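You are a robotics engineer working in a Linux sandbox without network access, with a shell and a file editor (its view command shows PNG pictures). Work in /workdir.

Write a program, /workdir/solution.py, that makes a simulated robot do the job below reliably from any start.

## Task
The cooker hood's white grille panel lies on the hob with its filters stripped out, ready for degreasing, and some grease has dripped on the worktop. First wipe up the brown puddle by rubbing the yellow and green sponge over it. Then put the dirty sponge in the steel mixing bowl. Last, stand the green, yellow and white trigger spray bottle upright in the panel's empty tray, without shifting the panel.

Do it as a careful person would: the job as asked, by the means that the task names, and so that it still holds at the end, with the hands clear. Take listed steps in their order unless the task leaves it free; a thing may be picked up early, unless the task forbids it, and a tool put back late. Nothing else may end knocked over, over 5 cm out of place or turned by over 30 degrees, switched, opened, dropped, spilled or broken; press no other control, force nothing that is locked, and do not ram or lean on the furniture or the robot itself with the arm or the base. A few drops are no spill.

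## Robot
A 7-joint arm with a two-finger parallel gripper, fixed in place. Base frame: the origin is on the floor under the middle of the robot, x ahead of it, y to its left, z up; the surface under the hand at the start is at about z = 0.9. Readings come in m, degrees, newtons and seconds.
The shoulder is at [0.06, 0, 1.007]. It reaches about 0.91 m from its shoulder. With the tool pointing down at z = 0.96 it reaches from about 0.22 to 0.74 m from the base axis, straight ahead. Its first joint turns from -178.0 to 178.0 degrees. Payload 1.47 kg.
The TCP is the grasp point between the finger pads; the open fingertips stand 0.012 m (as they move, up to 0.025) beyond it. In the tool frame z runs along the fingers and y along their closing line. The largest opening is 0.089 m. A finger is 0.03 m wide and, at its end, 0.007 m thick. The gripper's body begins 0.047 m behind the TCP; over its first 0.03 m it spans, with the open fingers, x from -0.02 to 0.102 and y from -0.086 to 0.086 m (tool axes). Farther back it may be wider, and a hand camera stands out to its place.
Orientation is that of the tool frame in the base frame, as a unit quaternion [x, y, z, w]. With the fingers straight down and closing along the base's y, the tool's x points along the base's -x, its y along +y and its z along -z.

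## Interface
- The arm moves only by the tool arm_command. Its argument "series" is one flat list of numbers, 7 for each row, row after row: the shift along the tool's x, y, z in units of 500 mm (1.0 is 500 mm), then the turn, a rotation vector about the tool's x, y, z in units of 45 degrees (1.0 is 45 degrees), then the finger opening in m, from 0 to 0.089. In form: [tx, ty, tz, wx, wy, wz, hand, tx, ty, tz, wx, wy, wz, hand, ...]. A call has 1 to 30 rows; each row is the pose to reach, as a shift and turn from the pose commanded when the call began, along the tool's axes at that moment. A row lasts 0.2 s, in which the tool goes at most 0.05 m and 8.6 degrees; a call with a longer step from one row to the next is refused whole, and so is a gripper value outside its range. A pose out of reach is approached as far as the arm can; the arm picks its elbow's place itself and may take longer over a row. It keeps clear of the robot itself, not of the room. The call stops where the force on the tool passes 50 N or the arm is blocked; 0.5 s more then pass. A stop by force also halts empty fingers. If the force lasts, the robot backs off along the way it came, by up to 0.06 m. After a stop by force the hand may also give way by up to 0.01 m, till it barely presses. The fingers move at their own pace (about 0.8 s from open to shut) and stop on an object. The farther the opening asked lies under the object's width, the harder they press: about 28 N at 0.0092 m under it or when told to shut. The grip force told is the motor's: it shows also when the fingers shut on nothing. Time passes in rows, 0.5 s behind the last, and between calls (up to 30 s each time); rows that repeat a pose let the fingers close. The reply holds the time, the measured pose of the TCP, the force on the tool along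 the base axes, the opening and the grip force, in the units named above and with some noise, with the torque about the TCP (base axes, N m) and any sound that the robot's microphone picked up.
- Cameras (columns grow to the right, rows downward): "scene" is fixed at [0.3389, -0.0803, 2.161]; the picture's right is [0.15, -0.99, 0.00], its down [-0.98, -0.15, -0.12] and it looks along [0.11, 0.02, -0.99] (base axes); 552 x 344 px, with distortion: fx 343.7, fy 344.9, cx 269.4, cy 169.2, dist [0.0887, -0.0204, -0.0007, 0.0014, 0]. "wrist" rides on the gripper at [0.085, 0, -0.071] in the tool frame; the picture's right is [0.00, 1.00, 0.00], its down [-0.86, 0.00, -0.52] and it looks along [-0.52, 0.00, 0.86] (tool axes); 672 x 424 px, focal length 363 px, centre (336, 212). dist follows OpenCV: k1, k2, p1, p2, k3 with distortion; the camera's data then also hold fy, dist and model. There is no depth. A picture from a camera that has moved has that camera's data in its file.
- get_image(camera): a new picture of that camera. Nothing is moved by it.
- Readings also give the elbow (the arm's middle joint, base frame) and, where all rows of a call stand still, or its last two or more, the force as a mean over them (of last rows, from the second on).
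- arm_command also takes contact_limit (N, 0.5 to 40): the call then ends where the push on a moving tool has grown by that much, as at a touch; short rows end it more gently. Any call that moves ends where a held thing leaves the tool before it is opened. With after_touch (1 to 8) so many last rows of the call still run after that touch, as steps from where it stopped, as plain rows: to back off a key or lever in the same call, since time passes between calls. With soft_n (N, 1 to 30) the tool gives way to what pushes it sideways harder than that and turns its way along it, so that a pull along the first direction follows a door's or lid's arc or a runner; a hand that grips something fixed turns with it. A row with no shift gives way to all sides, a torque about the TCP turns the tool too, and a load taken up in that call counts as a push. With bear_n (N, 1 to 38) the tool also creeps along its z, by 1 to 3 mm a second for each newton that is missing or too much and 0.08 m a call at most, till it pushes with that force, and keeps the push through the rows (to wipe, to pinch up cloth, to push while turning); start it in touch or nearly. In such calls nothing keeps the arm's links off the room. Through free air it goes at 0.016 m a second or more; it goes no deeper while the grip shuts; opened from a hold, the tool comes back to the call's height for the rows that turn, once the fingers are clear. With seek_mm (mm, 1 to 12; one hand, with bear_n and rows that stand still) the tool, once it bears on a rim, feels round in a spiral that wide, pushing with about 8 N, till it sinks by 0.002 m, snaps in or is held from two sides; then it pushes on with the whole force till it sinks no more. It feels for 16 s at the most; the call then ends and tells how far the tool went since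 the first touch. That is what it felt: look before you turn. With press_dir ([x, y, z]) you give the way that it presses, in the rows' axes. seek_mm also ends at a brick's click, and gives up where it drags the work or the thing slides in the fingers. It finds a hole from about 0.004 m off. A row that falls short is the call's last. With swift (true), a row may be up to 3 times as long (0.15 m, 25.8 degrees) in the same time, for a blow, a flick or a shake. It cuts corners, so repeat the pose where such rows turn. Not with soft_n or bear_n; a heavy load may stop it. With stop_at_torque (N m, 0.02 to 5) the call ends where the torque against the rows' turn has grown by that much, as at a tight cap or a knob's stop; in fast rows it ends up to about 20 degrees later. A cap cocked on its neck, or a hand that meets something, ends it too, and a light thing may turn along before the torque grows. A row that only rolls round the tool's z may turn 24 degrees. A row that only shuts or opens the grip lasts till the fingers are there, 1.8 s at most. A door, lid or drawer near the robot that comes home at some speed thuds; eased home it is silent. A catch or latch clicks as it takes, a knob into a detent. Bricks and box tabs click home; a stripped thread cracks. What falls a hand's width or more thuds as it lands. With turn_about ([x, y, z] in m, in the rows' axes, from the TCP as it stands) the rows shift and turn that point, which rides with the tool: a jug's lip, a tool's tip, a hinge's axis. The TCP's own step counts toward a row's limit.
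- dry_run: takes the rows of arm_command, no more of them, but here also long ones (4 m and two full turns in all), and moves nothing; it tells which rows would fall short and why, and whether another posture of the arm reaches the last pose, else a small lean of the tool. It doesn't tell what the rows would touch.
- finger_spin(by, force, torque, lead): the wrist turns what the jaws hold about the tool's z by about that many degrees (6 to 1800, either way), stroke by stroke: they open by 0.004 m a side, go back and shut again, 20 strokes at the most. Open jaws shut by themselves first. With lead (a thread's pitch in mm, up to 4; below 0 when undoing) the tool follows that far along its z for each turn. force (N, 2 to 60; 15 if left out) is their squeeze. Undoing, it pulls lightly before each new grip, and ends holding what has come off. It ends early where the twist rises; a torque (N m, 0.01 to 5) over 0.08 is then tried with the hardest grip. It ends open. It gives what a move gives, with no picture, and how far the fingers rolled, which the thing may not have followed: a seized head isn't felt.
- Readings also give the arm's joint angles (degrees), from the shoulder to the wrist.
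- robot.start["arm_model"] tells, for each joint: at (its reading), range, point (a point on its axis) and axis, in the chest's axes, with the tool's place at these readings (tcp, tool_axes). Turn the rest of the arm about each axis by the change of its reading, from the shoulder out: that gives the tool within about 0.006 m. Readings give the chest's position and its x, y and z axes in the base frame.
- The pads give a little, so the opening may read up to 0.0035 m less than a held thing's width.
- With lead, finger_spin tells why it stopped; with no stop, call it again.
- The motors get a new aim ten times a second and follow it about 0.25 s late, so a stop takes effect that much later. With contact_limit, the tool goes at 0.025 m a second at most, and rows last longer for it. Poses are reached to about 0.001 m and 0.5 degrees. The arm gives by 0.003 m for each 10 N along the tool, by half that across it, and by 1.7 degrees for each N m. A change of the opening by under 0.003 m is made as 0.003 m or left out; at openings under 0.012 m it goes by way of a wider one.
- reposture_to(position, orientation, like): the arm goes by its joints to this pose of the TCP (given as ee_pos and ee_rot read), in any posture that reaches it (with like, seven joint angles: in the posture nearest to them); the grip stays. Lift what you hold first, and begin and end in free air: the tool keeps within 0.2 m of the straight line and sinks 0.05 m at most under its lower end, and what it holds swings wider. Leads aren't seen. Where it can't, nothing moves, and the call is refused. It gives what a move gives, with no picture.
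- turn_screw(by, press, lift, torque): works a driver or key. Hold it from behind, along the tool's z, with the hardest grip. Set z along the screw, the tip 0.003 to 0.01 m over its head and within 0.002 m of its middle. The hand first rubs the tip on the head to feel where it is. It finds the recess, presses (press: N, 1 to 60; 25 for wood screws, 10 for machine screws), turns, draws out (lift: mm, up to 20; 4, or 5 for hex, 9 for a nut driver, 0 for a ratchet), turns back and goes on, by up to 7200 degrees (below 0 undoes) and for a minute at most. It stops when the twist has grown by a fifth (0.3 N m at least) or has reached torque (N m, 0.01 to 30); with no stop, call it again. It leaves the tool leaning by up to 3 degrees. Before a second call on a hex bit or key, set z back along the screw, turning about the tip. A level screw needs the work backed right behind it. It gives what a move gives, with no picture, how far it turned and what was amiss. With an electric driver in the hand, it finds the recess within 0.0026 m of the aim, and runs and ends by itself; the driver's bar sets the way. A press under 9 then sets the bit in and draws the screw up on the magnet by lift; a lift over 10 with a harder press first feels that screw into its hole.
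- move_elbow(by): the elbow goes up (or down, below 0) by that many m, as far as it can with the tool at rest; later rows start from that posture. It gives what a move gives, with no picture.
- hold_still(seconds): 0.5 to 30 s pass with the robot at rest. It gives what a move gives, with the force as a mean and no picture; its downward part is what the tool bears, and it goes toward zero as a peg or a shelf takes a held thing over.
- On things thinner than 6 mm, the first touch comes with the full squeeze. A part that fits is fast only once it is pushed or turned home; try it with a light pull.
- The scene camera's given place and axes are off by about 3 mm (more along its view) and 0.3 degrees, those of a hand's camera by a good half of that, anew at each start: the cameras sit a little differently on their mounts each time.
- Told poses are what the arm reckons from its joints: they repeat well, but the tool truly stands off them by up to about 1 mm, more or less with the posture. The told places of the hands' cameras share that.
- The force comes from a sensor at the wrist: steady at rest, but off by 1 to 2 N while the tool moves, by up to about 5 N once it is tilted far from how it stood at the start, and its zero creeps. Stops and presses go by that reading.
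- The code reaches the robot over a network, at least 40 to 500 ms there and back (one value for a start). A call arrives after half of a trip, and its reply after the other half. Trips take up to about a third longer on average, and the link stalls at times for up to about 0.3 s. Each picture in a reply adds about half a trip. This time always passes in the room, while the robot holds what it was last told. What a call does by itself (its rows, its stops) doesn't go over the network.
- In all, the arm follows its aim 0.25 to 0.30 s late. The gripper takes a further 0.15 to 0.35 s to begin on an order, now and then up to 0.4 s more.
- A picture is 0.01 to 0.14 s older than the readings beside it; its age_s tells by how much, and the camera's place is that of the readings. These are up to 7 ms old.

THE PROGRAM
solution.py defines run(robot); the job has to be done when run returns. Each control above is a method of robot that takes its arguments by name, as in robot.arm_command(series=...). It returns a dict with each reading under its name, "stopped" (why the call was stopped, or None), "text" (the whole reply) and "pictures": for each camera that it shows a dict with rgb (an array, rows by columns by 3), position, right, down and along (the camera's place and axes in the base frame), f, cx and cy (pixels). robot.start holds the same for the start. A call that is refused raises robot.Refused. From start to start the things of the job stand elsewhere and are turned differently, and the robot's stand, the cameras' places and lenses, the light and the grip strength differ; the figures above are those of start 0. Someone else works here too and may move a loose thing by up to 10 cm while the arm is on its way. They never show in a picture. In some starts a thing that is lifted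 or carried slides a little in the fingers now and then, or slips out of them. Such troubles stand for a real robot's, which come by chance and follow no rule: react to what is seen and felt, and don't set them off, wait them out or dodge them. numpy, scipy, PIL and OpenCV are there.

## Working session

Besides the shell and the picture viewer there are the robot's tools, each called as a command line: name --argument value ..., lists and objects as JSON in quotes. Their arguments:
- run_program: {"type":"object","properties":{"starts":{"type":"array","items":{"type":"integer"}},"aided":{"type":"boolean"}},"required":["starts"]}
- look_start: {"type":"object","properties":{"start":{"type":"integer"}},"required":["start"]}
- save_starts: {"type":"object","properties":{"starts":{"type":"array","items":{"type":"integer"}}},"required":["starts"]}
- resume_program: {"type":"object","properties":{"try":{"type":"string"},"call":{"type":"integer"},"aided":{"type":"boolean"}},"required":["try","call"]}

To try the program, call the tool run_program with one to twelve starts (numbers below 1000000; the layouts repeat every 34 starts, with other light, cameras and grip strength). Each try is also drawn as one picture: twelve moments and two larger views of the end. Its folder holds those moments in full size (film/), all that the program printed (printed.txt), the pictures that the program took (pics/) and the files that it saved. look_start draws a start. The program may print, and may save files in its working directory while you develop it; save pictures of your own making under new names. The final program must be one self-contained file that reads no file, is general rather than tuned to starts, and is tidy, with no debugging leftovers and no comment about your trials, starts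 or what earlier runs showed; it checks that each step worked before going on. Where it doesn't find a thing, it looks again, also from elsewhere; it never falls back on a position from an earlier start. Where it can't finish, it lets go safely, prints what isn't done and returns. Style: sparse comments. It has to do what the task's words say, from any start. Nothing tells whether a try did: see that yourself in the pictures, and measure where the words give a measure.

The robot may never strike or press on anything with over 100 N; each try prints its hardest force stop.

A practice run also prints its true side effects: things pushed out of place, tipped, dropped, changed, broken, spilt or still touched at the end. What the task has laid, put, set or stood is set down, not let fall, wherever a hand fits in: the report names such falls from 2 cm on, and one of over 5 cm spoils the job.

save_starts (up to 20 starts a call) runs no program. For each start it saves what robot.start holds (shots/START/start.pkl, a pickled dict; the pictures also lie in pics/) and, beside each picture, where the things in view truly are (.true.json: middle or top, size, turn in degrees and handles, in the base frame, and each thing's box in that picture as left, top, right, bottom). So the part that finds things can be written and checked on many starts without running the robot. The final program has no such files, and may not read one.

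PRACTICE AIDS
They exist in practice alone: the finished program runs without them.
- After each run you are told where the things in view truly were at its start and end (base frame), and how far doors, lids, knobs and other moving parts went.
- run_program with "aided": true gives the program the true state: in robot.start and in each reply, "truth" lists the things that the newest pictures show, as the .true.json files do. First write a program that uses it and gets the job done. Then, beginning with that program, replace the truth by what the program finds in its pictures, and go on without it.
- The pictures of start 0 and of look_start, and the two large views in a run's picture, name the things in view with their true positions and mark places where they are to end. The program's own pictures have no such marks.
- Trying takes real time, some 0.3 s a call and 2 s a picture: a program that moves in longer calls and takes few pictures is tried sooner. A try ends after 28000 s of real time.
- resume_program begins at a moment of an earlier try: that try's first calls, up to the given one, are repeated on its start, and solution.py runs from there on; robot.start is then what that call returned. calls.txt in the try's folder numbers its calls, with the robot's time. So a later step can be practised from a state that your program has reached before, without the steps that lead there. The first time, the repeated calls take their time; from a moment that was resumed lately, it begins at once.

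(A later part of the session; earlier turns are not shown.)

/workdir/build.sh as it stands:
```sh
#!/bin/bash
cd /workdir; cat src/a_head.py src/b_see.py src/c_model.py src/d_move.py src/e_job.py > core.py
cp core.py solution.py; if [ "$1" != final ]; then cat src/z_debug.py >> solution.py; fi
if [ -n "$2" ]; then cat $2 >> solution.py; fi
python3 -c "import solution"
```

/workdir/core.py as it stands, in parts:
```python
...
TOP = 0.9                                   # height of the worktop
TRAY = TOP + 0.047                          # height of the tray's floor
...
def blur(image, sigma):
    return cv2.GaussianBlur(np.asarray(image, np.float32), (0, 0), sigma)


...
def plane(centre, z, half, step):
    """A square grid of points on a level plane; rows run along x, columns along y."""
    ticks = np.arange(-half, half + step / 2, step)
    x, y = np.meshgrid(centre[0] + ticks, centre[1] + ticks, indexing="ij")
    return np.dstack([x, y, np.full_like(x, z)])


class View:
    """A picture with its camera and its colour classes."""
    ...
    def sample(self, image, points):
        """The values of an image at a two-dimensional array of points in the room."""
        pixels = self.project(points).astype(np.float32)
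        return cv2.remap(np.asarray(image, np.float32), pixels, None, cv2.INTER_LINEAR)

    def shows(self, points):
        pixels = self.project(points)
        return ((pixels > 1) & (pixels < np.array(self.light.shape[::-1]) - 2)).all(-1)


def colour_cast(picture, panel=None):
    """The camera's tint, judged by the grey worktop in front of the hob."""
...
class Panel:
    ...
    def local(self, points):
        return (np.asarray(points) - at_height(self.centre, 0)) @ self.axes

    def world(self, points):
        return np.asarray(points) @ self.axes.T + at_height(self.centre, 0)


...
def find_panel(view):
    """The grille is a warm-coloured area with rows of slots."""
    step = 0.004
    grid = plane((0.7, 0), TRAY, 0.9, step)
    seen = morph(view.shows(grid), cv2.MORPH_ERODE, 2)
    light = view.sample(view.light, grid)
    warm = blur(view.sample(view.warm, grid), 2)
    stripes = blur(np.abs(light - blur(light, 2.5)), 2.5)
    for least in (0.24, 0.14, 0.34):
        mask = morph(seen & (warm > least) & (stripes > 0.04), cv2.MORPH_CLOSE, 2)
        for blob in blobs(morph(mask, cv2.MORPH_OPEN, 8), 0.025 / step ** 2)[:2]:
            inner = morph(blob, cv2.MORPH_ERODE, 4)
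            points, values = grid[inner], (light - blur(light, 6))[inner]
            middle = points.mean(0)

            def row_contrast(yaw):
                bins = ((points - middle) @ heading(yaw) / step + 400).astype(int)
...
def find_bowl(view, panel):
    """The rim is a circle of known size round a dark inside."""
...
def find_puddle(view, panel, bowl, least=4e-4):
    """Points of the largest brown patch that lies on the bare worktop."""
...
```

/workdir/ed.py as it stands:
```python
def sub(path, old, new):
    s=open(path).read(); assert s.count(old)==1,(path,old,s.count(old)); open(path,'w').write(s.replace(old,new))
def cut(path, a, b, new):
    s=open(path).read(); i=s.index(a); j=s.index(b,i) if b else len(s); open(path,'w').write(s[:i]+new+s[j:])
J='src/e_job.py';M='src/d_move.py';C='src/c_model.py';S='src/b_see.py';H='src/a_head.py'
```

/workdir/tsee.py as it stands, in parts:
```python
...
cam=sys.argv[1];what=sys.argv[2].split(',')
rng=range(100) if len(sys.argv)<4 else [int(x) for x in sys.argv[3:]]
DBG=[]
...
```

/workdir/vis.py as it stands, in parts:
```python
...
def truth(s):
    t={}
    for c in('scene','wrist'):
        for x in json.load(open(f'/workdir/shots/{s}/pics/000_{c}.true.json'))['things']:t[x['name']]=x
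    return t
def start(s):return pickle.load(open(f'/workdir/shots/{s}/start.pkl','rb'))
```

View /tmp/m.png

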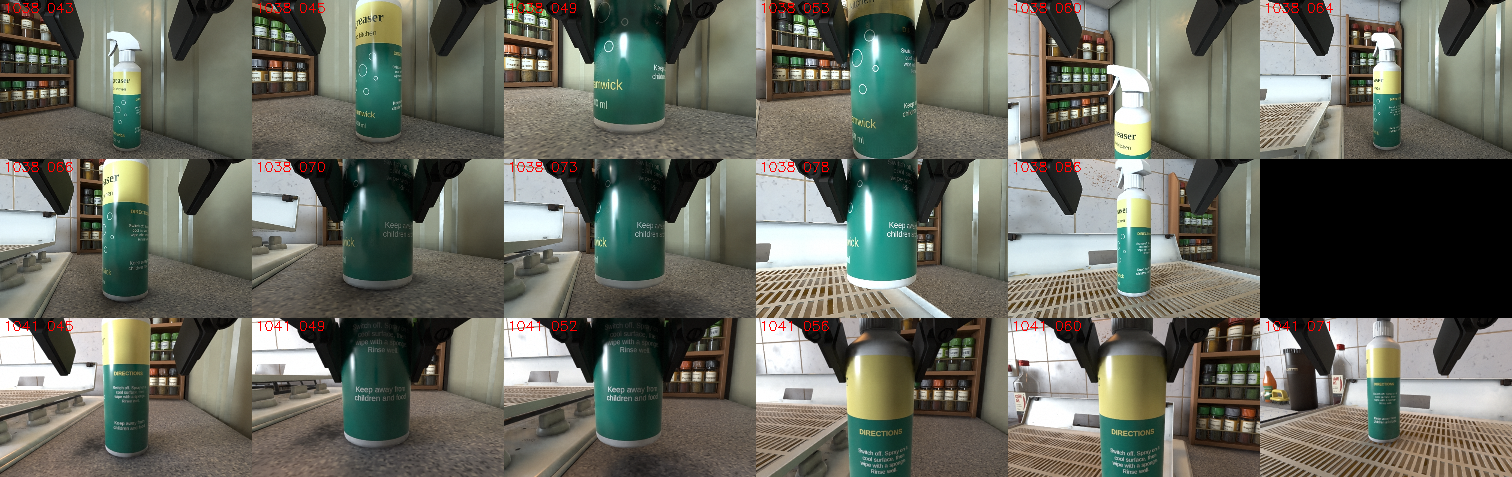

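run_program --starts '[1047,1048,1049,1050,1051,1052,1053,1054,1055,1056,1057]'

```text
start 1047: the program ran to its end; ended at 110 s after 54 calls; force stops 0; side effects: none; picture: runs/036_start1047/film.png
truly, at the start (base frame, m): sponge middle [0.434, 0.315, 0.916]; steel mixing bowl middle [0.402, -0.378, 0.962], turned 169.0 degrees; degreaser spray bottle middle [0.759, -0.419, 1.019], turned 19.0 degrees; grille panel tray top [0.76, 0.0, 0.947], turned -90.0 degrees
truly, at the end (base frame, m): sponge middle [0.387, -0.377, 0.925]; steel mixing bowl middle [0.402, -0.378, 0.962], turned 169.0 degrees; degreaser spray bottle middle [0.752, -0.007, 1.067], turned 51.0 degrees; grille panel tray top [0.76, 0.0, 0.947], turned -90.0 degrees; spray trigger middle [0.736, -0.025, 1.153], turned to -0.0 degrees (shut 0.0, open 20.0); small burner cap middle [0.685, -0.078, 0.924], turned -90.0 degrees; large burner cap middle [0.685, 0.135, 0.924], turned -90.0 degrees; hood grille panel middle [0.782, 0.0, 0.998], turned -90.0 degrees; right pan support middle [0.798, -0.083, 0.925], turned -90.0 degrees; left pan support middle [0.8, 0.134, 0.925], turned -90.0 degrees; medium burner cap middle [0.91, -0.078, 0.924], turned -90.0 degrees; medium burner cap middle [0.91, 0.135, 0.924], turned -90.0 degrees; back left knob middle [0.771, -0.262, 0.92], turned to 0.0 degrees (shut 0.0, open 170.0); back right knob middle [0.849, -0.262, 0.92], turned to 0.0 degrees (shut 0.0, open 170.0); right slide bolt middle [0.989, 0.244, 1.038], slid to 0.0 (shut 0.0, open 0.012); left slide bolt middle [0.989, -0.244, 1.038], slid to 0.0 (shut 0.0, open 0.012)
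truly, parts that move: oven mode dial turns from 0 (shut) to 270 (open) degrees: 0 at the start, 0 to 0 on the way, 0 at the end; oven temperature dial turns from 0 (shut) to 260 (open) degrees: 0 at the start, 0 to 0 on the way, 0 at the end; kitchen door turns from 0 (shut) to 90 (open) degrees: 90 at the start, 90 to 90 on the way, 90 at the end; spray trigger turns from 0 (shut) to 20 (open) degrees: -0 at the start, -0 to -0 on the way, -0 at the end; back right knob turns from 0 (shut) to 170 (open) degrees: 0 at the start, 0 to 0 on the way, 0 at the end; left slide bolt slides from 0 (shut) to 12 (open) mm: 0 at the start, 0 to 0 on the way, 0 at the end; back left knob turns from 0 (shut) to 170 (open) degrees: 0 at the start, 0 to 0 on the way, 0 at the end; right slide bolt slides from 0 (shut) to 12 (open) mm: 0 at the start, 0 to 0 on the way, 0 at the end

start 1048: the program ran to its end; ended at 121 s after 58 calls; force stops 0; side effects: none; picture: runs/036_start1048/film.png
truly, at the start (base frame, m): sponge middle [0.48, 0.345, 0.916]; steel mixing bowl middle [0.392, -0.189, 0.962], turned -79.0 degrees; degreaser spray bottle middle [0.687, -0.39, 1.019], turned 76.0 degrees; grille panel tray top [0.76, 0.0, 0.947], turned -90.0 degrees; small burner cap middle [0.685, -0.078, 0.924], turned -90.0 degrees
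truly, at the end (base frame, m): sponge middle [0.375, -0.192, 0.926]; steel mixing bowl middle [0.392, -0.189, 0.962], turned -79.0 degrees; degreaser spray bottle middle [0.75, -0.001, 1.067], turned 81.0 degrees; grille panel tray top [0.76, 0.001, 0.947], turned -90.0 degrees; spray trigger middle [0.746, -0.025, 1.153], turned to -0.0 degrees (shut 0.0, open 20.0); small burner cap middle [0.685, -0.078, 0.924], turned -90.0 degrees; hood grille panel middle [0.782, 0.001, 0.998], turned -90.0 degrees; right pan support middle [0.798, -0.083, 0.925], turned -90.0 degrees; large burner cap middle [0.685, 0.135, 0.924], turned -90.0 degrees; left pan support middle [0.8, 0.134, 0.925], turned -90.0 degrees; medium burner cap middle [0.91, -0.078, 0.924], turned -90.0 degrees; medium burner cap middle [0.91, 0.135, 0.924], turned -90.0 degrees; left slide bolt middle [0.988, -0.244, 1.038], slid to 0.0 (shut 0.0, open 0.012)
truly, parts that move: top drawer unit drawer slides from 0 (shut) to 475 (open) mm: 0 at the start, 0 to 0 on the way, 0 at the end; oven mode dial turns from 0 (shut) to 270 (open) degrees: 0 at the start, 0 to 0 on the way, 0 at the end; oven temperature dial turns from 0 (shut) to 260 (open) degrees: 0 at the start, 0 to 0 on the way, 0 at the end; kitchen door turns from 0 (shut) to 90 (open) degrees: 90 at the start, 90 to 90 on the way, 90 at the end; spray trigger turns from 0 (shut) to 20 (open) degrees: -0 at the start, -0 to -0 on the way, -0 at the end; front left knob turns from 0 (shut) to 170 (open) degrees: 0 at the start, 0 to 0 on the way, 0 at the end; front right knob turns from 0 (shut) to 170 (open) degrees: 0 at the start, 0 to 0 on the way, 0 at the end; back left knob turns from 0 (shut) to 170 (open) degrees: 0 at the start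, 0 to 0 on the way, 0 at the end

start 1049: the program ran to its end; ended at 117 s after 55 calls; force stops 0; side effects: none; picture: runs/036_start1049/film.png
truly, at the start (base frame, m): sponge middle [0.704, 0.038, 0.916]; steel mixing bowl middle [0.247, -0.395, 0.962], turned -45.0 degrees; degreaser spray bottle middle [0.29, -0.823, 1.019], turned -61.0 degrees; grille panel tray top [0.679, -0.467, 0.947], turned -135.0 degrees
truly, at the end (base frame, m): sponge middle [0.238, -0.395, 0.922]; steel mixing bowl middle [0.247, -0.395, 0.962], turned -45.0 degrees; degreaser spray bottle middle [0.674, -0.465, 1.067], turned -30.0 degrees; grille panel tray top [0.679, -0.467, 0.947], turned -135.0 degrees; spray trigger middle [0.653, -0.453, 1.153], turned to -0.0 degrees (shut 0.0, open 20.0); hood grille panel middle [0.694, -0.482, 0.998], turned -135.0 degrees; right pan support middle [0.647, -0.553, 0.925], turned -135.0 degrees; large burner cap middle [0.721, -0.318, 0.924], turned -135.0 degrees; left pan support middle [0.802, -0.4, 0.925], turned -135.0 degrees; medium burner cap middle [0.73, -0.628, 0.924], turned -135.0 degrees; back right knob middle [0.557, -0.715, 0.92], turned to 0.0 degrees (shut 0.0, open 170.0); medium burner cap middle [0.88, -0.477, 0.924], turned -135.0 degrees; left slide bolt middle [0.668, -0.801, 1.038], slid to 0.0 (shut 0.0, open 0.012)
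truly, parts that move: oven mode dial turns from 0 (shut) to 270 (open) degrees: 0 at the start, 0 to 0 on the way, 0 at the end; top drawer unit drawer slides from 0 (shut) to 475 (open) mm: 0 at the start, 0 to 0 on the way, 0 at the end; second drawer unit drawer slides from 0 (shut) to 475 (open) mm: 0 at the start, 0 to 0 on the way, 0 at the end; oven temperature dial turns from 0 (shut) to 260 (open) degrees: 0 at the start, 0 to 0 on the way, 0 at the end; kitchen door turns from 0 (shut) to 90 (open) degrees: 90 at the start, 90 to 90 on the way, 90 at the end; spray trigger turns from 0 (shut) to 20 (open) degrees: -0 at the start, -0 to -0 on the way, -0 at the end; back right knob turns from 0 (shut) to 170 (open) degrees: 0 at the start, 0 to 0 on the way, 0 at the end; back left knob turns from 0 (shut) to 170 (open) degrees: 0 at the start, 0 to 0 on the way, 0 at the end

start 1050: the program ran to its end; ended at 94 s after 53 calls; force stops 0; side effects: none; picture: runs/036_start1050/film.png
truly, at the start (base frame, m): sponge middle [0.405, 0.415, 0.916]; steel mixing bowl middle [0.385, -0.143, 0.962], turned -10.0 degrees; degreaser spray bottle middle [0.755, -0.385, 1.019], turned 170.0 degrees; grille panel tray top [0.76, 0.0, 0.947], turned -90.0 degrees
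truly, at the end (base frame, m): steel mixing bowl middle [0.385, -0.143, 0.962], turned -10.0 degrees; degreaser spray bottle middle [0.767, -0.001, 1.067], turned 180.0 degrees; grille panel tray top [0.76, 0.0, 0.947], turned -90.0 degrees; hood grille panel middle [0.782, 0.0, 0.998], turned -90.0 degrees; right pan support middle [0.798, -0.083, 0.925], turned -90.0 degrees; large burner cap middle [0.685, 0.135, 0.924], turned -90.0 degrees; left pan support middle [0.8, 0.134, 0.925], turned -90.0 degrees; medium burner cap middle [0.91, -0.078, 0.924], turned -90.0 degrees; medium burner cap middle [0.91, 0.135, 0.924], turned -90.0 degrees; left slide bolt middle [0.989, -0.244, 1.038], slid to 0.0 (shut 0.0, open 0.012)
truly, parts that move: top drawer unit drawer slides from 0 (shut) to 475 (open) mm: 0 at the start, 0 to 0 on the way, 0 at the end; oven mode dial turns from 0 (shut) to 270 (open) degrees: 0 at the start, 0 to 0 on the way, 0 at the end; second drawer unit drawer slides from 0 (shut) to 475 (open) mm: 0 at the start, 0 to 0 on the way, 0 at the end; oven temperature dial turns from 0 (shut) to 260 (open) degrees: 0 at the start, 0 to 0 on the way, 0 at the end; kitchen door turns from 0 (shut) to 90 (open) degrees: 90 at the start, 90 to 90 on the way, 90 at the end; front left knob turns from 0 (shut) to 170 (open) degrees: 0 at the start, 0 to 0 on the way, 0 at the end; front right knob turns from 0 (shut) to 170 (open) degrees: 0 at the start, 0 to 0 on the way, 0 at the end; back left knob turns from 0 (shut) to 170 (open) degrees: 0 at the start, 0 to 0 on the way, 0 at the end

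start 1051: the program ran to its end; ended at 126 s after 64 calls; force stops 0; side effects: none; picture: runs/036_start1051/film.png
truly, at the start (base frame, m): sponge middle [0.782, 0.238, 0.916]; steel mixing bowl middle [0.39, -0.234, 0.962], turned 144.0 degrees; degreaser spray bottle middle [0.463, -0.752, 1.019], turned -117.0 degrees; grille panel tray top [0.75, -0.396, 0.947], turned -135.0 degrees
truly, at the end (base frame, m): sponge middle [0.379, -0.233, 0.923]; steel mixing bowl middle [0.39, -0.234, 0.962], turned 144.0 degrees; degreaser spray bottle middle [0.751, -0.388, 1.067], turned -103.0 degrees; grille panel tray top [0.75, -0.396, 0.947], turned -135.0 degrees; spray trigger middle [0.757, -0.364, 1.153], turned to -0.0 degrees (shut 0.0, open 20.0); small burner cap middle [0.641, -0.398, 0.924], turned -135.0 degrees; large burner cap middle [0.792, -0.247, 0.924], turned -135.0 degrees; hood grille panel middle [0.765, -0.411, 0.998], turned -135.0 degrees; right pan support middle [0.718, -0.482, 0.925], turned -135.0 degrees; left pan support middle [0.873, -0.329, 0.925], turned -135.0 degrees; medium burner cap middle [0.801, -0.557, 0.924], turned -135.0 degrees; medium burner cap middle [0.951, -0.406, 0.924], turned -135.0 degrees; back left knob middle [0.572, -0.589, 0.92], turned to 0.0 degrees (shut 0.0, open 170.0); back right knob middle [0.627, -0.644, 0.92], turned to 0.0 degrees (shut 0.0, open 170.0); right slide bolt middle [1.084, -0.385, 1.038], slid to 0.0 (shut 0.0, open 0.012); left slide bolt middle [0.739, -0.73, 1.038], slid to 0.0 (shut 0.0, open 0.012)
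truly, parts that move: oven mode dial turns from 0 (shut) to 270 (open) degrees: 0 at the start, 0 to 0 on the way, 0 at the end; top drawer unit drawer slides from 0 (shut) to 475 (open) mm: 0 at the start, 0 to 0 on the way, 0 at the end; second drawer unit drawer slides from 0 (shut) to 475 (open) mm: 0 at the start, 0 to 0 on the way, 0 at the end; oven temperature dial turns from 0 (shut) to 260 (open) degrees: 0 at the start, 0 to 0 on the way, 0 at the end; kitchen door turns from 0 (shut) to 90 (open) degrees: 90 at the start, 90 to 90 on the way, 90 at the end; spray trigger turns from 0 (shut) to 20 (open) degrees: -0 at the start, -0 to -0 on the way, -0 at the end; back left knob turns from 0 (shut) to 170 (open) degrees: 0 at the start, 0 to 0 on the way, 0 at the end; back right knob turns from 0 (shut) to 170 (open) degrees: 0 at the start, 0 to 0 on the way, 0 at the end

start 1052: the program ran to its end; ended at 106 s after 53 calls; force stops 0; side effects: none; picture: runs/036_start1052/film.png
truly, at the start (base frame, m): sponge middle [0.375, 0.325, 0.916]; steel mixing bowl middle [0.41, -0.13, 0.962], turned -90.0 degrees; degreaser spray bottle middle [0.612, -0.328, 1.019], turned 72.0 degrees; grille panel tray top [0.76, 0.05, 0.947], turned -90.0 degrees
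truly, at the end (base frame, m): sponge middle [0.393, -0.133, 0.926]; steel mixing bowl middle [0.41, -0.13, 0.962], turned -90.0 degrees; degreaser spray bottle middle [0.754, 0.039, 1.067], turned 106.0 degrees; grille panel tray top [0.76, 0.05, 0.947], turned -90.0 degrees; spray trigger middle [0.76, 0.016, 1.153], turned to -0.0 degrees (shut 0.0, open 20.0); small burner cap middle [0.685, -0.028, 0.924], turned -90.0 degrees; right pan support middle [0.798, -0.033, 0.925], turned -90.0 degrees; hood grille panel middle [0.782, 0.05, 0.998], turned -90.0 degrees; medium burner cap middle [0.91, -0.028, 0.924], turned -90.0 degrees; large burner cap middle [0.685, 0.185, 0.924], turned -90.0 degrees; left pan support middle [0.8, 0.184, 0.925], turned -90.0 degrees; medium burner cap middle [0.91, 0.185, 0.924], turned -90.0 degrees
truly, parts that move: oven mode dial turns from 0 (shut) to 270 (open) degrees: 0 at the start, 0 to 0 on the way, 0 at the end; top drawer unit drawer slides from 0 (shut) to 475 (open) mm: 0 at the start, 0 to 0 on the way, 0 at the end; oven temperature dial turns from 0 (shut) to 260 (open) degrees: 0 at the start, 0 to 0 on the way, 0 at the end; kitchen door turns from 0 (shut) to 90 (open) degrees: 90 at the start, 90 to 90 on the way, 90 at the end; spray trigger turns from 0 (shut) to 20 (open) degrees: -0 at the start, -0 to -0 on the way, -0 at the end; front left knob turns from 0 (shut) to 170 (open) degrees: 0 at the start, 0 to 0 on the way, 0 at the end; front right knob turns from 0 (shut) to 170 (open) degrees: 0 at the start, 0 to 0 on the way, 0 at the end; back left knob turns from 0 (shut) to 170 (open) degrees: 0 at the start, 0 to 0 on the way, 0 at the end

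start 1053: the program ran to its end; ended at 104 s after 54 calls; force stops 0; side effects: none; picture: runs/036_start1053/film.png
truly, at the start (base frame, m): sponge middle [0.506, 0.277, 0.916]; steel mixing bowl middle [0.433, -0.419, 0.962], turned 163.0 degrees; degreaser spray bottle middle [0.771, -0.406, 1.019], turned 77.0 degrees; grille panel tray top [0.81, -0.05, 0.947], turned -90.0 degrees; oven mode dial middle [0.297, 0.092, 0.806], turned to 0.0 degrees (shut 0.0, open 270.0)
truly, at the end (base frame, m): sponge middle [0.421, -0.419, 0.923]; steel mixing bowl middle [0.433, -0.419, 0.962], turned 163.0 degrees; degreaser spray bottle middle [0.815, -0.057, 1.067], turned 117.0 degrees; grille panel tray top [0.81, -0.05, 0.947], turned -90.0 degrees; spray trigger middle [0.826, -0.078, 1.153], turned to -0.0 degrees (shut 0.0, open 20.0); large burner cap middle [0.735, 0.085, 0.924], turned -90.0 degrees; small burner cap middle [0.735, -0.128, 0.924], turned -90.0 degrees; hood grille panel middle [0.832, -0.05, 0.998], turned -90.0 degrees; left pan support middle [0.85, 0.085, 0.925], turned -90.0 degrees; right pan support middle [0.848, -0.133, 0.925], turned -90.0 degrees; medium burner cap middle [0.96, 0.085, 0.924], turned -90.0 degrees; medium burner cap middle [0.96, -0.128, 0.924], turned -90.0 degrees; front right knob middle [0.743, -0.312, 0.92], turned to 0.0 degrees (shut 0.0, open 170.0); back left knob middle [0.821, -0.312, 0.92], turned to 0.0 degrees (shut 0.0, open 170.0); right slide bolt middle [1.039, 0.194, 1.038], slid to 0.0 (shut 0.0, open 0.012); back right knob middle [0.899, -0.312, 0.92], turned to 0.0 degrees (shut 0.0, open 170.0)
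truly, parts that move: oven mode dial turns from 0 (shut) to 270 (open) degrees: 0 at the start, 0 to 0 on the way, 0 at the end; top drawer unit drawer slides from 0 (shut) to 475 (open) mm: 0 at the start, 0 to 0 on the way, 0 at the end; second drawer unit drawer slides from 0 (shut) to 475 (open) mm: 0 at the start, 0 to 0 on the way, 0 at the end; oven temperature dial turns from 0 (shut) to 260 (open) degrees: 0 at the start, 0 to 0 on the way, 0 at the end; kitchen door turns from 0 (shut) to 90 (open) degrees: 90 at the start, 90 to 90 on the way, 90 at the end; spray trigger turns from 0 (shut) to 20 (open) degrees: -0 at the start, -0 to -0 on the way, -0 at the end; back left knob turns from 0 (shut) to 170 (open) degrees: 0 at the start, 0 to 0 on the way, 0 at the end; back right knob turns from 0 (shut) to 170 (open) degrees: 0 at the start, 0 to 0 on the way, 0 at the end

start 1054: the program ran to its end; ended at 106 s after 54 calls; force stops 0; side effects: none; picture: runs/036_start1054/film.png
truly, at the start (base frame, m): sponge middle [0.338, 0.284, 0.916]; steel mixing bowl middle [0.391, -0.308, 0.962], turned -108.0 degrees; degreaser spray bottle middle [0.786, -0.45, 1.019], turned 101.0 degrees; grille panel tray top [0.76, 0.0, 0.947], turned -90.0 degrees
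truly, at the end (base frame, m): sponge middle [0.374, -0.312, 0.926]; steel mixing bowl middle [0.391, -0.308, 0.962], turned -108.0 degrees; degreaser spray bottle middle [0.761, -0.011, 1.067], turned 139.0 degrees; grille panel tray top [0.76, 0.0, 0.947], turned -90.0 degrees; spray trigger middle [0.779, -0.027, 1.153], turned to -0.0 degrees (shut 0.0, open 20.0); small burner cap middle [0.685, -0.078, 0.924], turned -90.0 degrees; large burner cap middle [0.685, 0.135, 0.924], turned -90.0 degrees; hood grille panel middle [0.782, 0.0, 0.998], turned -90.0 degrees; right pan support middle [0.798, -0.083, 0.925], turned -90.0 degrees; left pan support middle [0.8, 0.134, 0.925], turned -90.0 degrees; medium burner cap middle [0.91, -0.078, 0.924], turned -90.0 degrees; back left knob middle [0.771, -0.262, 0.92], turned to 0.0 degrees (shut 0.0, open 170.0); medium burner cap middle [0.91, 0.135, 0.924], turned -90.0 degrees; back right knob middle [0.849, -0.262, 0.92], turned to 0.0 degrees (shut 0.0, open 170.0); right slide bolt middle [0.989, 0.244, 1.038], slid to 0.0 (shut 0.0, open 0.012); left slide bolt middle [0.989, -0.244, 1.038], slid to 0.0 (shut 0.0, open 0.012)
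truly, parts that move: oven mode dial turns from 0 (shut) to 270 (open) degrees: 0 at the start, 0 to 0 on the way, 0 at the end; top drawer unit drawer slides from 0 (shut) to 475 (open) mm: 0 at the start, 0 to 0 on the way, 0 at the end; second drawer unit drawer slides from 0 (shut) to 475 (open) mm: 0 at the start, 0 to 0 on the way, 0 at the end; oven temperature dial turns from 0 (shut) to 260 (open) degrees: 0 at the start, 0 to 0 on the way, 0 at the end; kitchen door turns from 0 (shut) to 90 (open) degrees: 90 at the start, 90 to 90 on the way, 90 at the end; spray trigger turns from 0 (shut) to 20 (open) degrees: -0 at the start, -0 to -0 on the way, -0 at the end; back right knob turns from 0 (shut) to 170 (open) degrees: 0 at the start, 0 to 0 on the way, 0 at the end; left slide bolt slides from 0 (shut) to 12 (open) mm: 0 at the start, 0 to 0 on the way, 0 at the end

start 1055: the program ran to its end; ended at 105 s after 53 calls; force stops 0; side effects: none; picture: runs/036_start1055/film.png
truly, at the start (base frame, m): sponge middle [0.537, 0.207, 0.916]; steel mixing bowl middle [0.452, -0.161, 0.962], turned 5.0 degrees; degreaser spray bottle middle [0.74, -0.476, 1.019], turned 93.0 degrees; grille panel tray top [0.81, 0.0, 0.947], turned -90.0 degrees; oven temperature dial middle [0.297, -0.198, 0.806], turned to 0.0 degrees (shut 0.0, open 260.0)
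truly, at the end (base frame, m): sponge middle [0.436, -0.162, 0.925]; steel mixing bowl middle [0.452, -0.161, 0.962], turned 5.0 degrees; degreaser spray bottle middle [0.811, -0.007, 1.067], turned 113.0 degrees; grille panel tray top [0.81, 0.0, 0.947], turned -90.0 degrees; spray trigger middle [0.82, -0.03, 1.153], turned to -0.0 degrees (shut 0.0, open 20.0); small burner cap middle [0.735, -0.078, 0.924], turned -90.0 degrees; hood grille panel middle [0.832, 0.0, 0.998], turned -90.0 degrees; right pan support middle [0.848, -0.083, 0.925], turned -90.0 degrees; large burner cap middle [0.735, 0.135, 0.924], turned -90.0 degrees; left pan support middle [0.85, 0.134, 0.925], turned -90.0 degrees; medium burner cap middle [0.96, -0.078, 0.924], turned -90.0 degrees; back right knob middle [0.899, -0.262, 0.92], turned to 0.0 degrees (shut 0.0, open 170.0); medium burner cap middle [0.96, 0.135, 0.924], turned -90.0 degrees; left slide bolt middle [1.039, -0.244, 1.038], slid to 0.0 (shut 0.0, open 0.012)
truly, parts that move: oven temperature dial turns from 0 (shut) to 260 (open) degrees: 0 at the start, 0 to 0 on the way, 0 at the end; oven mode dial turns from 0 (shut) to 270 (open) degrees: 0 at the start, 0 to 0 on the way, 0 at the end; top drawer unit drawer slides from 0 (shut) to 475 (open) mm: 0 at the start, 0 to 0 on the way, 0 at the end; kitchen door turns from 0 (shut) to 90 (open) degrees: 90 at the start, 90 to 90 on the way, 90 at the end; spray trigger turns from 0 (shut) to 20 (open) degrees: -0 at the start, -0 to -0 on the way, -0 at the end; front left knob turns from 0 (shut) to 170 (open) degrees: 0 at the start, 0 to 0 on the way, 0 at the end; front right knob turns from 0 (shut) to 170 (open) degrees: 0 at the start, 0 to 0 on the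 way, 0 at the end; back left knob turns from 0 (shut) to 170 (open) degrees: 0 at the start, 0 to 0 on the way, 0 at the end

start 1056: the program ran to its end; ended at 12 s after 12 calls; force stops 0; side effects: sponge was laid on the spill, not wiped over it; picture: runs/036_start1056/film.png
truly, at the start (base frame, m): sponge middle [0.495, 0.661, 0.916]; steel mixing bowl middle [0.46, 0.07, 0.962], turned -90.0 degrees; degreaser spray bottle middle [0.749, -0.302, 1.019], turned -78.0 degrees; grille panel tray top [0.81, 0.25, 0.947], turned -90.0 degrees
truly, at the end (base frame, m): sponge middle [0.495, 0.661, 0.916]; steel mixing bowl middle [0.46, 0.07, 0.962], turned -90.0 degrees; degreaser spray bottle middle [0.749, -0.302, 1.019], turned -78.0 degrees; grille panel tray top [0.81, 0.25, 0.947], turned -90.0 degrees; front left knob middle [0.665, -0.012, 0.92], turned to 0.0 degrees (shut 0.0, open 170.0)
truly, parts that move: spray trigger turns from 0 (shut) to 20 (open) degrees: -0 at the start, -0 to -0 on the way, -0 at the end; front left knob turns from 0 (shut) to 170 (open) degrees: 0 at the start, 0 to 0 on the way, 0 at the end
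Nothing is done: the panel, the bowl or the puddle was not found.

start 1057: the program ran to its end; ended at 124 s after 64 calls; force stops 0; side effects: none; picture: runs/036_start1057/film.png
truly, at the start (base frame, m): sponge middle [0.801, 0.244, 0.916]; steel mixing bowl middle [0.383, -0.194, 0.962], turned -143.0 degrees; degreaser spray bottle middle [0.503, -0.625, 1.019], turned -89.0 degrees; grille panel tray top [0.82, -0.254, 0.947], turned -135.0 degrees
truly, at the end (base frame, m): sponge middle [0.376, -0.201, 0.923]; steel mixing bowl middle [0.383, -0.194, 0.962], turned -143.0 degrees; degreaser spray bottle middle [0.77, -0.23, 1.067], turned -52.0 degrees; spray trigger middle [0.755, -0.211, 1.153], turned to -0.0 degrees (shut 0.0, open 20.0); small burner cap middle [0.712, -0.257, 0.924], turned -135.0 degrees; right pan support middle [0.789, -0.34, 0.925], turned -135.0 degrees; hood grille panel middle [0.836, -0.27, 0.998], turned -135.0 degrees; large burner cap middle [0.863, -0.106, 0.924], turned -135.0 degrees; left pan support middle [0.944, -0.188, 0.925], turned -135.0 degrees; medium burner cap middle [0.871, -0.416, 0.924], turned -135.0 degrees; medium burner cap middle [1.022, -0.265, 0.924], turned -135.0 degrees; left slide bolt middle [0.81, -0.589, 1.038], slid to 0.0 (shut 0.0, open 0.012)
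truly, parts that move: oven mode dial turns from 0 (shut) to 270 (open) degrees: 0 at the start, 0 to 0 on the way, 0 at the end; top drawer unit drawer slides from 0 (shut) to 475 (open) mm: 0 at the start, 0 to 0 on the way, 0 at the end; oven temperature dial turns from 0 (shut) to 260 (open) degrees: 0 at the start, 0 to 0 on the way, 0 at the end; front left knob turns from 0 (shut) to 170 (open) degrees: 0 at the start, 0 to 0 on the way, 0 at the end; spray trigger turns from 0 (shut) to 20 (open) degrees: -0 at the start, -0 to -0 on the way, -0 at the end; front right knob turns from 0 (shut) to 170 (open) degrees: 0 at the start, 0 to 0 on the way, 0 at the end; back left knob turns from 0 (shut) to 170 (open) degrees: 0 at the start, 0 to 0 on the way, 0 at the end; kitchen door turns from 0 (shut) to 90 (open) degrees: 90 at the start, 90 to 90 on the way, 90 at the end
```

```bash
cd /workdir && ls runs/036_start1056/pics | grep png | tr '\n' ' '; python3 - <<'E'
import glob,json,cv2,numpy as np
from core import *
def load(f):
    d=json.load(open(f[:-4]+'.json')); d['rgb']=cv2.imread(f)[...,::-1]; return d
P=Panel(np.array([.81,.25,TRAY]),0.0)
fs=sorted(glob.glob('runs/036_start1056/pics/*.png')); print()
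for f in fs:
    p=load(f); v=View(p,colour_cast(p)); pa=find_panel(v); v=View(p,colour_cast(p,P)); b=find_bowl(v,P); pu=find_puddle(v,P,b)
    print(f.split('/')[-1],pa,b,None if pu is None else len(pu),colour_cast(p).round(2),colour_cast(p,P).round(2))
rows=[np.hstack([cv2.resize(cv2.imread(f),(380,238)) for f in fs if c in f][:4]) for c in ('scene','wrist')]
cv2.imwrite('/tmp/m.png',np.vstack(rows))
E
```

```text
000_scene.png 000_wrist.png 002_scene.png 003_wrist.png 005_scene.png 006_wrist.png 008_scene.png 009_wrist.png 011_scene.png 012_wrist.png 
000_scene.png None [0.45758351 0.06241309 0.9       ] 347 [ 0.05  0.   -0.08] [-0.01  0.   -0.01]
000_wrist.png None [0.45988187 0.07206205 0.9       ] 618 [ 0.05  0.   -0.02] [0.04 0.   0.01]
002_scene.png None [0.45753443 0.06250904 0.9       ] None [ 0.05  0.   -0.08] [-0.01  0.   -0.01]
003_wrist.png None [0.45573663 0.07111873 0.9       ] 598 [ 0.06  0.   -0.  ] [0.03 0.   0.01]
005_scene.png Panel(centre=array([0.80652287, 0.23850347, 0.947     ]), yaw=np.float64(-0.0006708368948679655)) [0.45746458 0.0624483  0.9       ] None [ 0.03  0.   -0.07] [-0.01  0.   -0.01]
006_wrist.png None None None [ 0.09  0.   -0.09] [ 0.09  0.   -0.12]
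008_scene.png None [0.45677293 0.06194102 0.9       ] None [ 0.04  0.   -0.07] [-0.01  0.   -0.01]
009_wrist.png None [0.45900737 0.07162228 0.9       ] 594 [ 0.1  0.  -0.1] [0.03 0.   0.01]
011_scene.png None [0.45592411 0.06368964 0.9       ] None [ 0.04  0.   -0.07] [-0.01  0.   -0.01]
012_wrist.png None [0.45856148 0.06989673 0.9       ] 587 [ 0.1  0.  -0.1] [0.03 0.   0.01]
```

View /tmp/m.png

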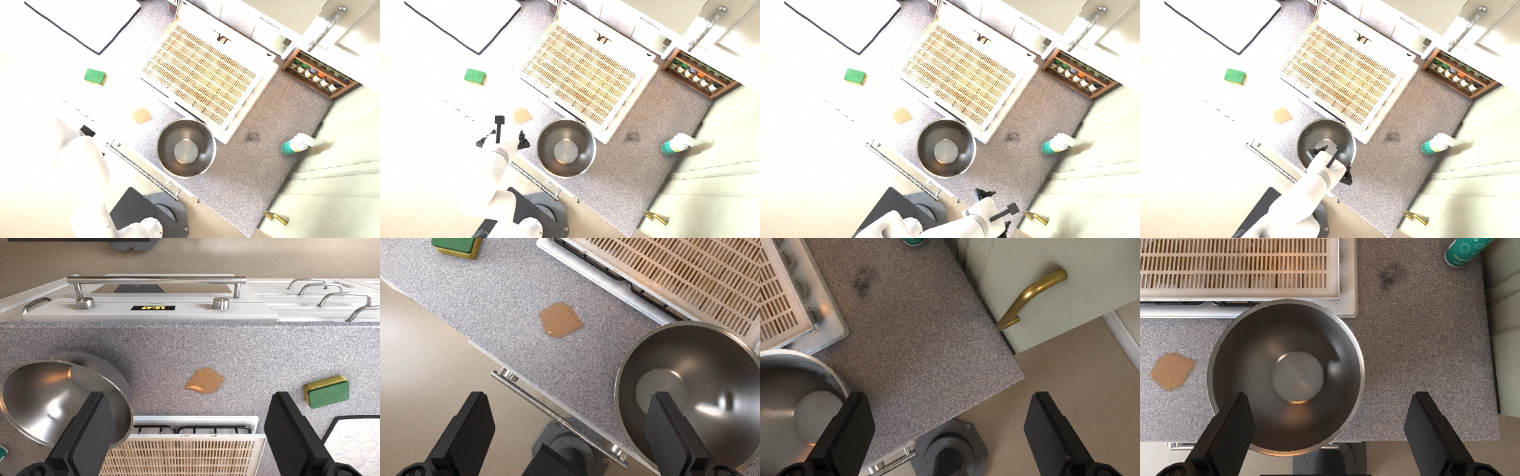

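```bash
cd /workdir && cat vis.py | head -30; ls shots | wc -l; python3 - <<'E'
import glob,json,cv2,numpy as np
import core
from core import *
def load(f):
    d=json.load(open(f[:-4]+'.json')); d['rgb']=cv2.imread(f)[...,::-1]; return d
fs=sorted(glob.glob('runs/036_start1056/pics/*_scene.png'))
c0=colour_cast(load(fs[0]))
mg=core.match_grille
def m(v,g):
    r=mg(v,g); print('   guess',g.centre.round(2),round(g.yaw,2),'->',round(float(r[0]),2),r[1].centre.round(3)); return r
core.match_grille=m
for f in fs:
    print(f.split('/')[-1]); print('  ',find_panel(View(load(f),c0)))
v=View(load(fs[0]),c0)
step=.004;grid=plane((0.7,0),TRAY,0.9,step);light=v.sample(v.light,grid);warm=blur(v.sample(v.warm,grid),2);st=blur(np.abs(light-blur(light,2.5)),2.5)
l=np.abs(Panel(np.array([.81,.25,TRAY]),0.).local(grid)[...,:2]);ins=(l[...,0]<.15)&(l[...,1]<.23)
print('warm',np.percentile(warm[ins],[5,25,50,75,95]).round(2),'stripes',np.percentile(st[ins],[5,25,50,75,95]).round(3))
E
```

```text
import numpy as np, cv2, json, pickle
def load(png):
    c=json.load(open(png[:-4]+'.json'));c['rgb']=cv2.imread(png)[:,:,::-1].copy()
    for k in('position','right','down','along'):c[k]=np.array(c[k])
    return c
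def project(c,P):
    d=np.asarray(P,float)-c['position']
    z=d@c['along'];z=np.where(z>1e-3,z,np.nan)
    x=d@c['right']/z;y=d@c['down']/z
    if 'dist' in c:
        k1,k2,p1,p2,k3=c['dist'];r=x*x+y*y;g=1+r*(k1+r*(k2+r*k3))
        x,y=x*g+2*p1*x*y+p2*(r+2*x*x),y*g+p1*(r+2*y*y)+2*p2*x*y
    return np.stack([c['cx']+c['f']*x,c['cy']+c.get('fy',c['f'])*y],-1)
def warp(c,o,ex,ey,nx,ny):
    P=np.array(o)+np.arange(nx)[None,:,None]*np.array(ex)+np.arange(ny)[:,None,None]*np.array(ey)
    uv=np.nan_to_num(project(c,P),nan=-99).astype(np.float32)
    return cv2.remap(c['rgb'],uv[...,0]-.5,uv[...,1]-.5,cv2.INTER_LINEAR)
def truth(s):
    t={}
    for c in('scene','wrist'):
        for x in json.load(open(f'/workdir/shots/{s}/pics/000_{c}.true.json'))['things']:t[x['name']]=x
    return t
def start(s):return pickle.load(open(f'/workdir/shots/{s}/start.pkl','rb'))
101
000_scene.png
   guess [ 1.12 -0.2   0.95] -0.01 -> 0.27 [ 1.01  -0.061  0.947]
   None
002_scene.png
   guess [ 1.11 -0.2   0.95] 0.01 -> 0.38 [ 0.972 -0.064  0.947]
   None
005_scene.png
   guess [ 1.11 -0.2   0.95] -0.01 -> 0.27 [ 1.009 -0.141  0.947]
   None
008_scene.png
   guess [ 1.11 -0.2   0.95] -0.01 -> 0.27 [ 0.974 -0.063  0.947]
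   None
011_scene.png
   guess [ 1.11 -0.2   0.95] -0.01 -> 0.27 [ 1.01  -0.062  0.947]
   None
warm [-0.01  0.07  0.12  0.16  0.23] stripes [0.062 0.081 0.098 0.12  0.147]
```

save_starts --starts '[1056,2001,2002,2003,2004,2005,2006,2007,2008,2009,2010,2011,2012,2013,2014,2015,2016,2017,2018,2019]'

```text
shots/1056: start.pkl, pics/000_scene.true.json, pics/000_wrist.true.json
shots/2001: start.pkl, pics/000_scene.true.json, pics/000_wrist.true.json
shots/2002: start.pkl, pics/000_scene.true.json, pics/000_wrist.true.json
shots/2003: start.pkl, pics/000_scene.true.json, pics/000_wrist.true.json
shots/2004: start.pkl, pics/000_scene.true.json, pics/000_wrist.true.json
shots/2005: start.pkl, pics/000_scene.true.json, pics/000_wrist.true.json
shots/2006: start.pkl, pics/000_scene.true.json, pics/000_wrist.true.json
shots/2007: start.pkl, pics/000_scene.true.json, pics/000_wrist.true.json
shots/2008: start.pkl, pics/000_scene.true.json, pics/000_wrist.true.json
shots/2009: start.pkl, pics/000_scene.true.json, pics/000_wrist.true.json
shots/2010: start.pkl, pics/000_scene.true.json, pics/000_wrist.true.json
shots/2011: start.pkl, pics/000_scene.true.json, pics/000_wrist.true.json
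shots/2012: start.pkl, pics/000_scene.true.json, pics/000_wrist.true.json
shots/2013: start.pkl, pics/000_scene.true.json, pics/000_wrist.true.json
shots/2014: start.pkl, pics/000_scene.true.json, pics/000_wrist.true.json
shots/2015: start.pkl, pics/000_scene.true.json, pics/000_wrist.true.json
shots/2016: start.pkl, pics/000_scene.true.json, pics/000_wrist.true.json
shots/2017: start.pkl, pics/000_scene.true.json, pics/000_wrist.true.json
shots/2018: start.pkl, pics/000_scene.true.json, pics/000_wrist.true.json
shots/2019: start.pkl, pics/000_scene.true.json, pics/000_wrist.true.json
```

save_starts --starts '[2020,2021,2022,2023,2024,2025,2026,2027,2028,2029,2030,2031,2032,2033,2034,2035,2036,2037,2038,2039]'

```text
shots/2020: start.pkl, pics/000_scene.true.json, pics/000_wrist.true.json
shots/2021: start.pkl, pics/000_scene.true.json, pics/000_wrist.true.json
shots/2022: start.pkl, pics/000_scene.true.json, pics/000_wrist.true.json
shots/2023: start.pkl, pics/000_scene.true.json, pics/000_wrist.true.json
shots/2024: start.pkl, pics/000_scene.true.json, pics/000_wrist.true.json
shots/2025: start.pkl, pics/000_scene.true.json, pics/000_wrist.true.json
shots/2026: start.pkl, pics/000_scene.true.json, pics/000_wrist.true.json
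shots/2027: start.pkl, pics/000_scene.true.json, pics/000_wrist.true.json
shots/2028: start.pkl, pics/000_scene.true.json, pics/000_wrist.true.json
shots/2029: start.pkl, pics/000_scene.true.json, pics/000_wrist.true.json
shots/2030: start.pkl, pics/000_scene.true.json, pics/000_wrist.true.json
shots/2031: start.pkl, pics/000_scene.true.json, pics/000_wrist.true.json
shots/2032: start.pkl, pics/000_scene.true.json, pics/000_wrist.true.json
shots/2033: start.pkl, pics/000_scene.true.json, pics/000_wrist.true.json
shots/2034: start.pkl, pics/000_scene.true.json, pics/000_wrist.true.json
shots/2035: start.pkl, pics/000_scene.true.json, pics/000_wrist.true.json
shots/2036: start.pkl, pics/000_scene.true.json, pics/000_wrist.true.json
shots/2037: start.pkl, pics/000_scene.true.json, pics/000_wrist.true.json
shots/2038: start.pkl, pics/000_scene.true.json, pics/000_wrist.true.json
shots/2039: start.pkl, pics/000_scene.true.json, pics/000_wrist.true.json
```

save_starts --starts '[2040,2041,2042,2043,2044,2045,2046,2047,2048,2049,2050,2051,2052,2053,2054,2055,2056,2057,2058,2059]'

```text
shots/2040: start.pkl, pics/000_scene.true.json, pics/000_wrist.true.json
shots/2041: start.pkl, pics/000_scene.true.json, pics/000_wrist.true.json
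shots/2042: start.pkl, pics/000_scene.true.json, pics/000_wrist.true.json
shots/2043: start.pkl, pics/000_scene.true.json, pics/000_wrist.true.json
shots/2044: start.pkl, pics/000_scene.true.json, pics/000_wrist.true.json
shots/2045: start.pkl, pics/000_scene.true.json, pics/000_wrist.true.json
shots/2046: start.pkl, pics/000_scene.true.json, pics/000_wrist.true.json
shots/2047: start.pkl, pics/000_scene.true.json, pics/000_wrist.true.json
shots/2048: start.pkl, pics/000_scene.true.json, pics/000_wrist.true.json
shots/2049: start.pkl, pics/000_scene.true.json, pics/000_wrist.true.json
shots/2050: start.pkl, pics/000_scene.true.json, pics/000_wrist.true.json
shots/2051: start.pkl, pics/000_scene.true.json, pics/000_wrist.true.json
shots/2052: start.pkl, pics/000_scene.true.json, pics/000_wrist.true.json
shots/2053: start.pkl, pics/000_scene.true.json, pics/000_wrist.true.json
shots/2054: start.pkl, pics/000_scene.true.json, pics/000_wrist.true.json
shots/2055: start.pkl, pics/000_scene.true.json, pics/000_wrist.true.json
shots/2056: start.pkl, pics/000_scene.true.json, pics/000_wrist.true.json
shots/2057: start.pkl, pics/000_scene.true.json, pics/000_wrist.true.json
shots/2058: start.pkl, pics/000_scene.true.json, pics/000_wrist.true.json
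shots/2059: start.pkl, pics/000_scene.true.json, pics/000_wrist.true.json
```

save_starts --starts '[2060,2061,2062,2063,2064,2065,2066,2067,2068,2069,2070,2071,2072,2073,2074,2075,2076,2077,2078,2079]'

```text
shots/2060: start.pkl, pics/000_scene.true.json, pics/000_wrist.true.json
shots/2061: start.pkl, pics/000_scene.true.json, pics/000_wrist.true.json
shots/2062: start.pkl, pics/000_scene.true.json, pics/000_wrist.true.json
shots/2063: start.pkl, pics/000_scene.true.json, pics/000_wrist.true.json
shots/2064: start.pkl, pics/000_scene.true.json, pics/000_wrist.true.json
shots/2065: start.pkl, pics/000_scene.true.json, pics/000_wrist.true.json
shots/2066: start.pkl, pics/000_scene.true.json, pics/000_wrist.true.json
shots/2067: start.pkl, pics/000_scene.true.json, pics/000_wrist.true.json
shots/2068: start.pkl, pics/000_scene.true.json, pics/000_wrist.true.json
shots/2069: start.pkl, pics/000_scene.true.json, pics/000_wrist.true.json
shots/2070: start.pkl, pics/000_scene.true.json, pics/000_wrist.true.json
shots/2071: start.pkl, pics/000_scene.true.json, pics/000_wrist.true.json
shots/2072: start.pkl, pics/000_scene.true.json, pics/000_wrist.true.json
shots/2073: start.pkl, pics/000_scene.true.json, pics/000_wrist.true.json
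shots/2074: start.pkl, pics/000_scene.true.json, pics/000_wrist.true.json
shots/2075: start.pkl, pics/000_scene.true.json, pics/000_wrist.true.json
shots/2076: start.pkl, pics/000_scene.true.json, pics/000_wrist.true.json
shots/2077: start.pkl, pics/000_scene.true.json, pics/000_wrist.true.json
shots/2078: start.pkl, pics/000_scene.true.json, pics/000_wrist.true.json
shots/2079: start.pkl, pics/000_scene.true.json, pics/000_wrist.true.json
```

save_starts --starts '[2080,2081,2082,2083,2084,2085,2086,2087,2088,2089,2090,2091,2092,2093,2094,2095,2096,2097,2098,2099]'

```text
shots/2080: start.pkl, pics/000_scene.true.json, pics/000_wrist.true.json
shots/2081: start.pkl, pics/000_scene.true.json, pics/000_wrist.true.json
shots/2082: start.pkl, pics/000_scene.true.json, pics/000_wrist.true.json
shots/2083: start.pkl, pics/000_scene.true.json, pics/000_wrist.true.json
shots/2084: start.pkl, pics/000_scene.true.json, pics/000_wrist.true.json
shots/2085: start.pkl, pics/000_scene.true.json, pics/000_wrist.true.json
shots/2086: start.pkl, pics/000_scene.true.json, pics/000_wrist.true.json
shots/2087: start.pkl, pics/000_scene.true.json, pics/000_wrist.true.json
shots/2088: start.pkl, pics/000_scene.true.json, pics/000_wrist.true.json
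shots/2089: start.pkl, pics/000_scene.true.json, pics/000_wrist.true.json
shots/2090: start.pkl, pics/000_scene.true.json, pics/000_wrist.true.json
shots/2091: start.pkl, pics/000_scene.true.json, pics/000_wrist.true.json
shots/2092: start.pkl, pics/000_scene.true.json, pics/000_wrist.true.json
shots/2093: start.pkl, pics/000_scene.true.json, pics/000_wrist.true.json
shots/2094: start.pkl, pics/000_scene.true.json, pics/000_wrist.true.json
shots/2095: start.pkl, pics/000_scene.true.json, pics/000_wrist.true.json
shots/2096: start.pkl, pics/000_scene.true.json, pics/000_wrist.true.json
shots/2097: start.pkl, pics/000_scene.true.json, pics/000_wrist.true.json
shots/2098: start.pkl, pics/000_scene.true.json, pics/000_wrist.true.json
shots/2099: start.pkl, pics/000_scene.true.json, pics/000_wrist.true.json
```

```bash
cd /workdir && cat > texp.py <<'E'
import os,numpy as np
from core import *
from vis import truth,start
S=sorted(int(x) for x in os.listdir('shots') if x.isdigit())
R={'scene':[],'wrist':[]}
for s in S:
    T=truth(s); st=start(s); t=T.get('grille panel tray')
    if not t: print('no tray',s); continue
    P=Panel(np.array(t['top']),np.radians(t['yaw']+90))
    for c in R:
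        p=st['pictures'][c]; v=View(p); g=plane(P.world([-.35,.1,0]),TOP,.12,.003); m=v.shows(g)
        lv=np.median(v.sample(p['rgb'][...,1],g)[m]) if m.sum()>300 else np.nan
        R[c].append((s,(p['rgb'].min(2)>245).mean(),lv,m.sum(),*colour_cast(p,P)[[0,2]]))
np.set_printoptions(precision=2,suppress=True,linewidth=160)
for c,r in R.items():
    r=np.array(r); print(c,len(r),'sat',np.percentile(r[:,1],[50,90,97,100]),'level',np.nanpercentile(r[:,2],[0,3,10,50,90,97,100]))
    print('  brightest',r[np.argsort(-r[:,1])[:6],:3].tolist().__repr__()[:0],[(int(a),round(b,2)) for a,b in r[np.argsort(-r[:,1])[:6],:2].tolist()],'darkest',[(int(a),int(b)) for a,b in r[np.argsort(r[:,2])[:4]][:,[0,2]]])
    for name,k in (('patch',r[:,3]>=1000),('nopatch',r[:,3]<1000)):
        if k.any(): print('  ',name,k.sum(),'red',np.percentile(r[k,4],[0,5,50,95,100]),'blue',np.percentile(r[k,5],[0,5,50,95,100]))
E
python3 - < texp.py
```

```text
scene 201 sat [0.01 0.04 0.06 0.42] level [115.31 127.78 132.48 150.81 169.91 183.47 254.29]
  brightest  [(1056, 0.42), (58, 0.22), (2090, 0.1), (2057, 0.07), (2026, 0.07), (2043, 0.06)] darkest [(88, 115), (2016, 120), (2046, 123), (2056, 125)]
   patch 201 red [-0.14 -0.05 -0.01  0.04  0.09] blue [-0.09 -0.03  0.02  0.06  0.13]
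wrist 201 sat [0.01 0.04 0.08 0.14] level [ 33.01  79.62 125.   148.94 175.42 185.36 195.66]
  brightest  [(2073, 0.14), (2035, 0.12), (96, 0.11), (2070, 0.1), (98, 0.1), (73, 0.09)] darkest [(2031, 33), (37, 33), (2077, 44), (2001, 50)]
   patch 201 red [-0.08 -0.04 -0.    0.04  0.08] blue [-0.13 -0.02  0.02  0.05  0.08]
```

```bash
cd /workdir && sed -i 's/^rng=range(100) if/rng=[*range(100),1056,*range(2001,2100)] if/' tsee.py && python3 - <<'E'
from ed import *
sub(S,'for least in (0.24, 0.14, 0.34):','for least in (0.24, 0.14, 0.34, 0.04):')
E
./build.sh final; (timeout 550 python3 - scene panel,wall,bowl,puddle,sponge,bottle < tsee.py) 2>&1 | tail -20 | cut -c1-600; python3 - scene panel,wall,bowl,puddle,sponge,bottle 1056 < tsee.py | grep -v med
```

```text
panel t 0.09 missing []
  med [-1.8 -1.1 -1. ] sd [4.6 4.6 1.5]
  bad []
wall t 0.01 missing [74, 2012, 2066, 2068, 2070]
  med [1.] sd [5.5]
  bad []
bowl t 0.05 missing [2099]
  med [-0.5 -0.3] sd [4.2 3.9]
  bad []
puddle t 0.04 missing []
  med [0.5 0.3 0.5] sd [5.2 5.4 6.8]
  bad [(80, [2, 26, -32]), (82, [-20, -5, -35]), (87, [18, 26, -40]), (1056, [-1, -13, -19]), (2024, [6, 10, -25]), (2057, [13, -12, -27])]
sponge t 0.03 missing [2036]
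  med [ 1.   2.4 -0.1  0.   6. ] sd [4.9 5.2 6.1 5.9 3.5]
  bad [(2020, [-13, 24, 84, 59, -10]), (2089, [13, -12, -6, 59, -11])]
bottle t 0.04 missing [15, 24, 33, 66, 86, 90, 2019, 2045, 2091]
  med [-0.3  0.6  0.   1.4] sd [5.  4.8 0.  5.7]
  bad [(78, [1, 5, 0, -19]), (1056, [-4, -6, 0, -18]), (2066, [0, -2, 0, -27]), (2092, [6, 2, 0, -19])]
panel t 0.14 missing []
  bad [(1056, [-4, -12, 1])]
wall t 0.02 missing []
  bad [(1056, [-5])]
bowl t 0.06 missing []
  bad [(1056, [-2, -8])]
puddle t 0.05 missing []
  bad [(1056, [-1, -13, -19])]
sponge t 0.03 missing []
  bad [(1056, [0, -3, -2, 0, -2])]
bottle t 0.07 missing []
  bad [(1056, [-4, -6, 0, -18])]
```

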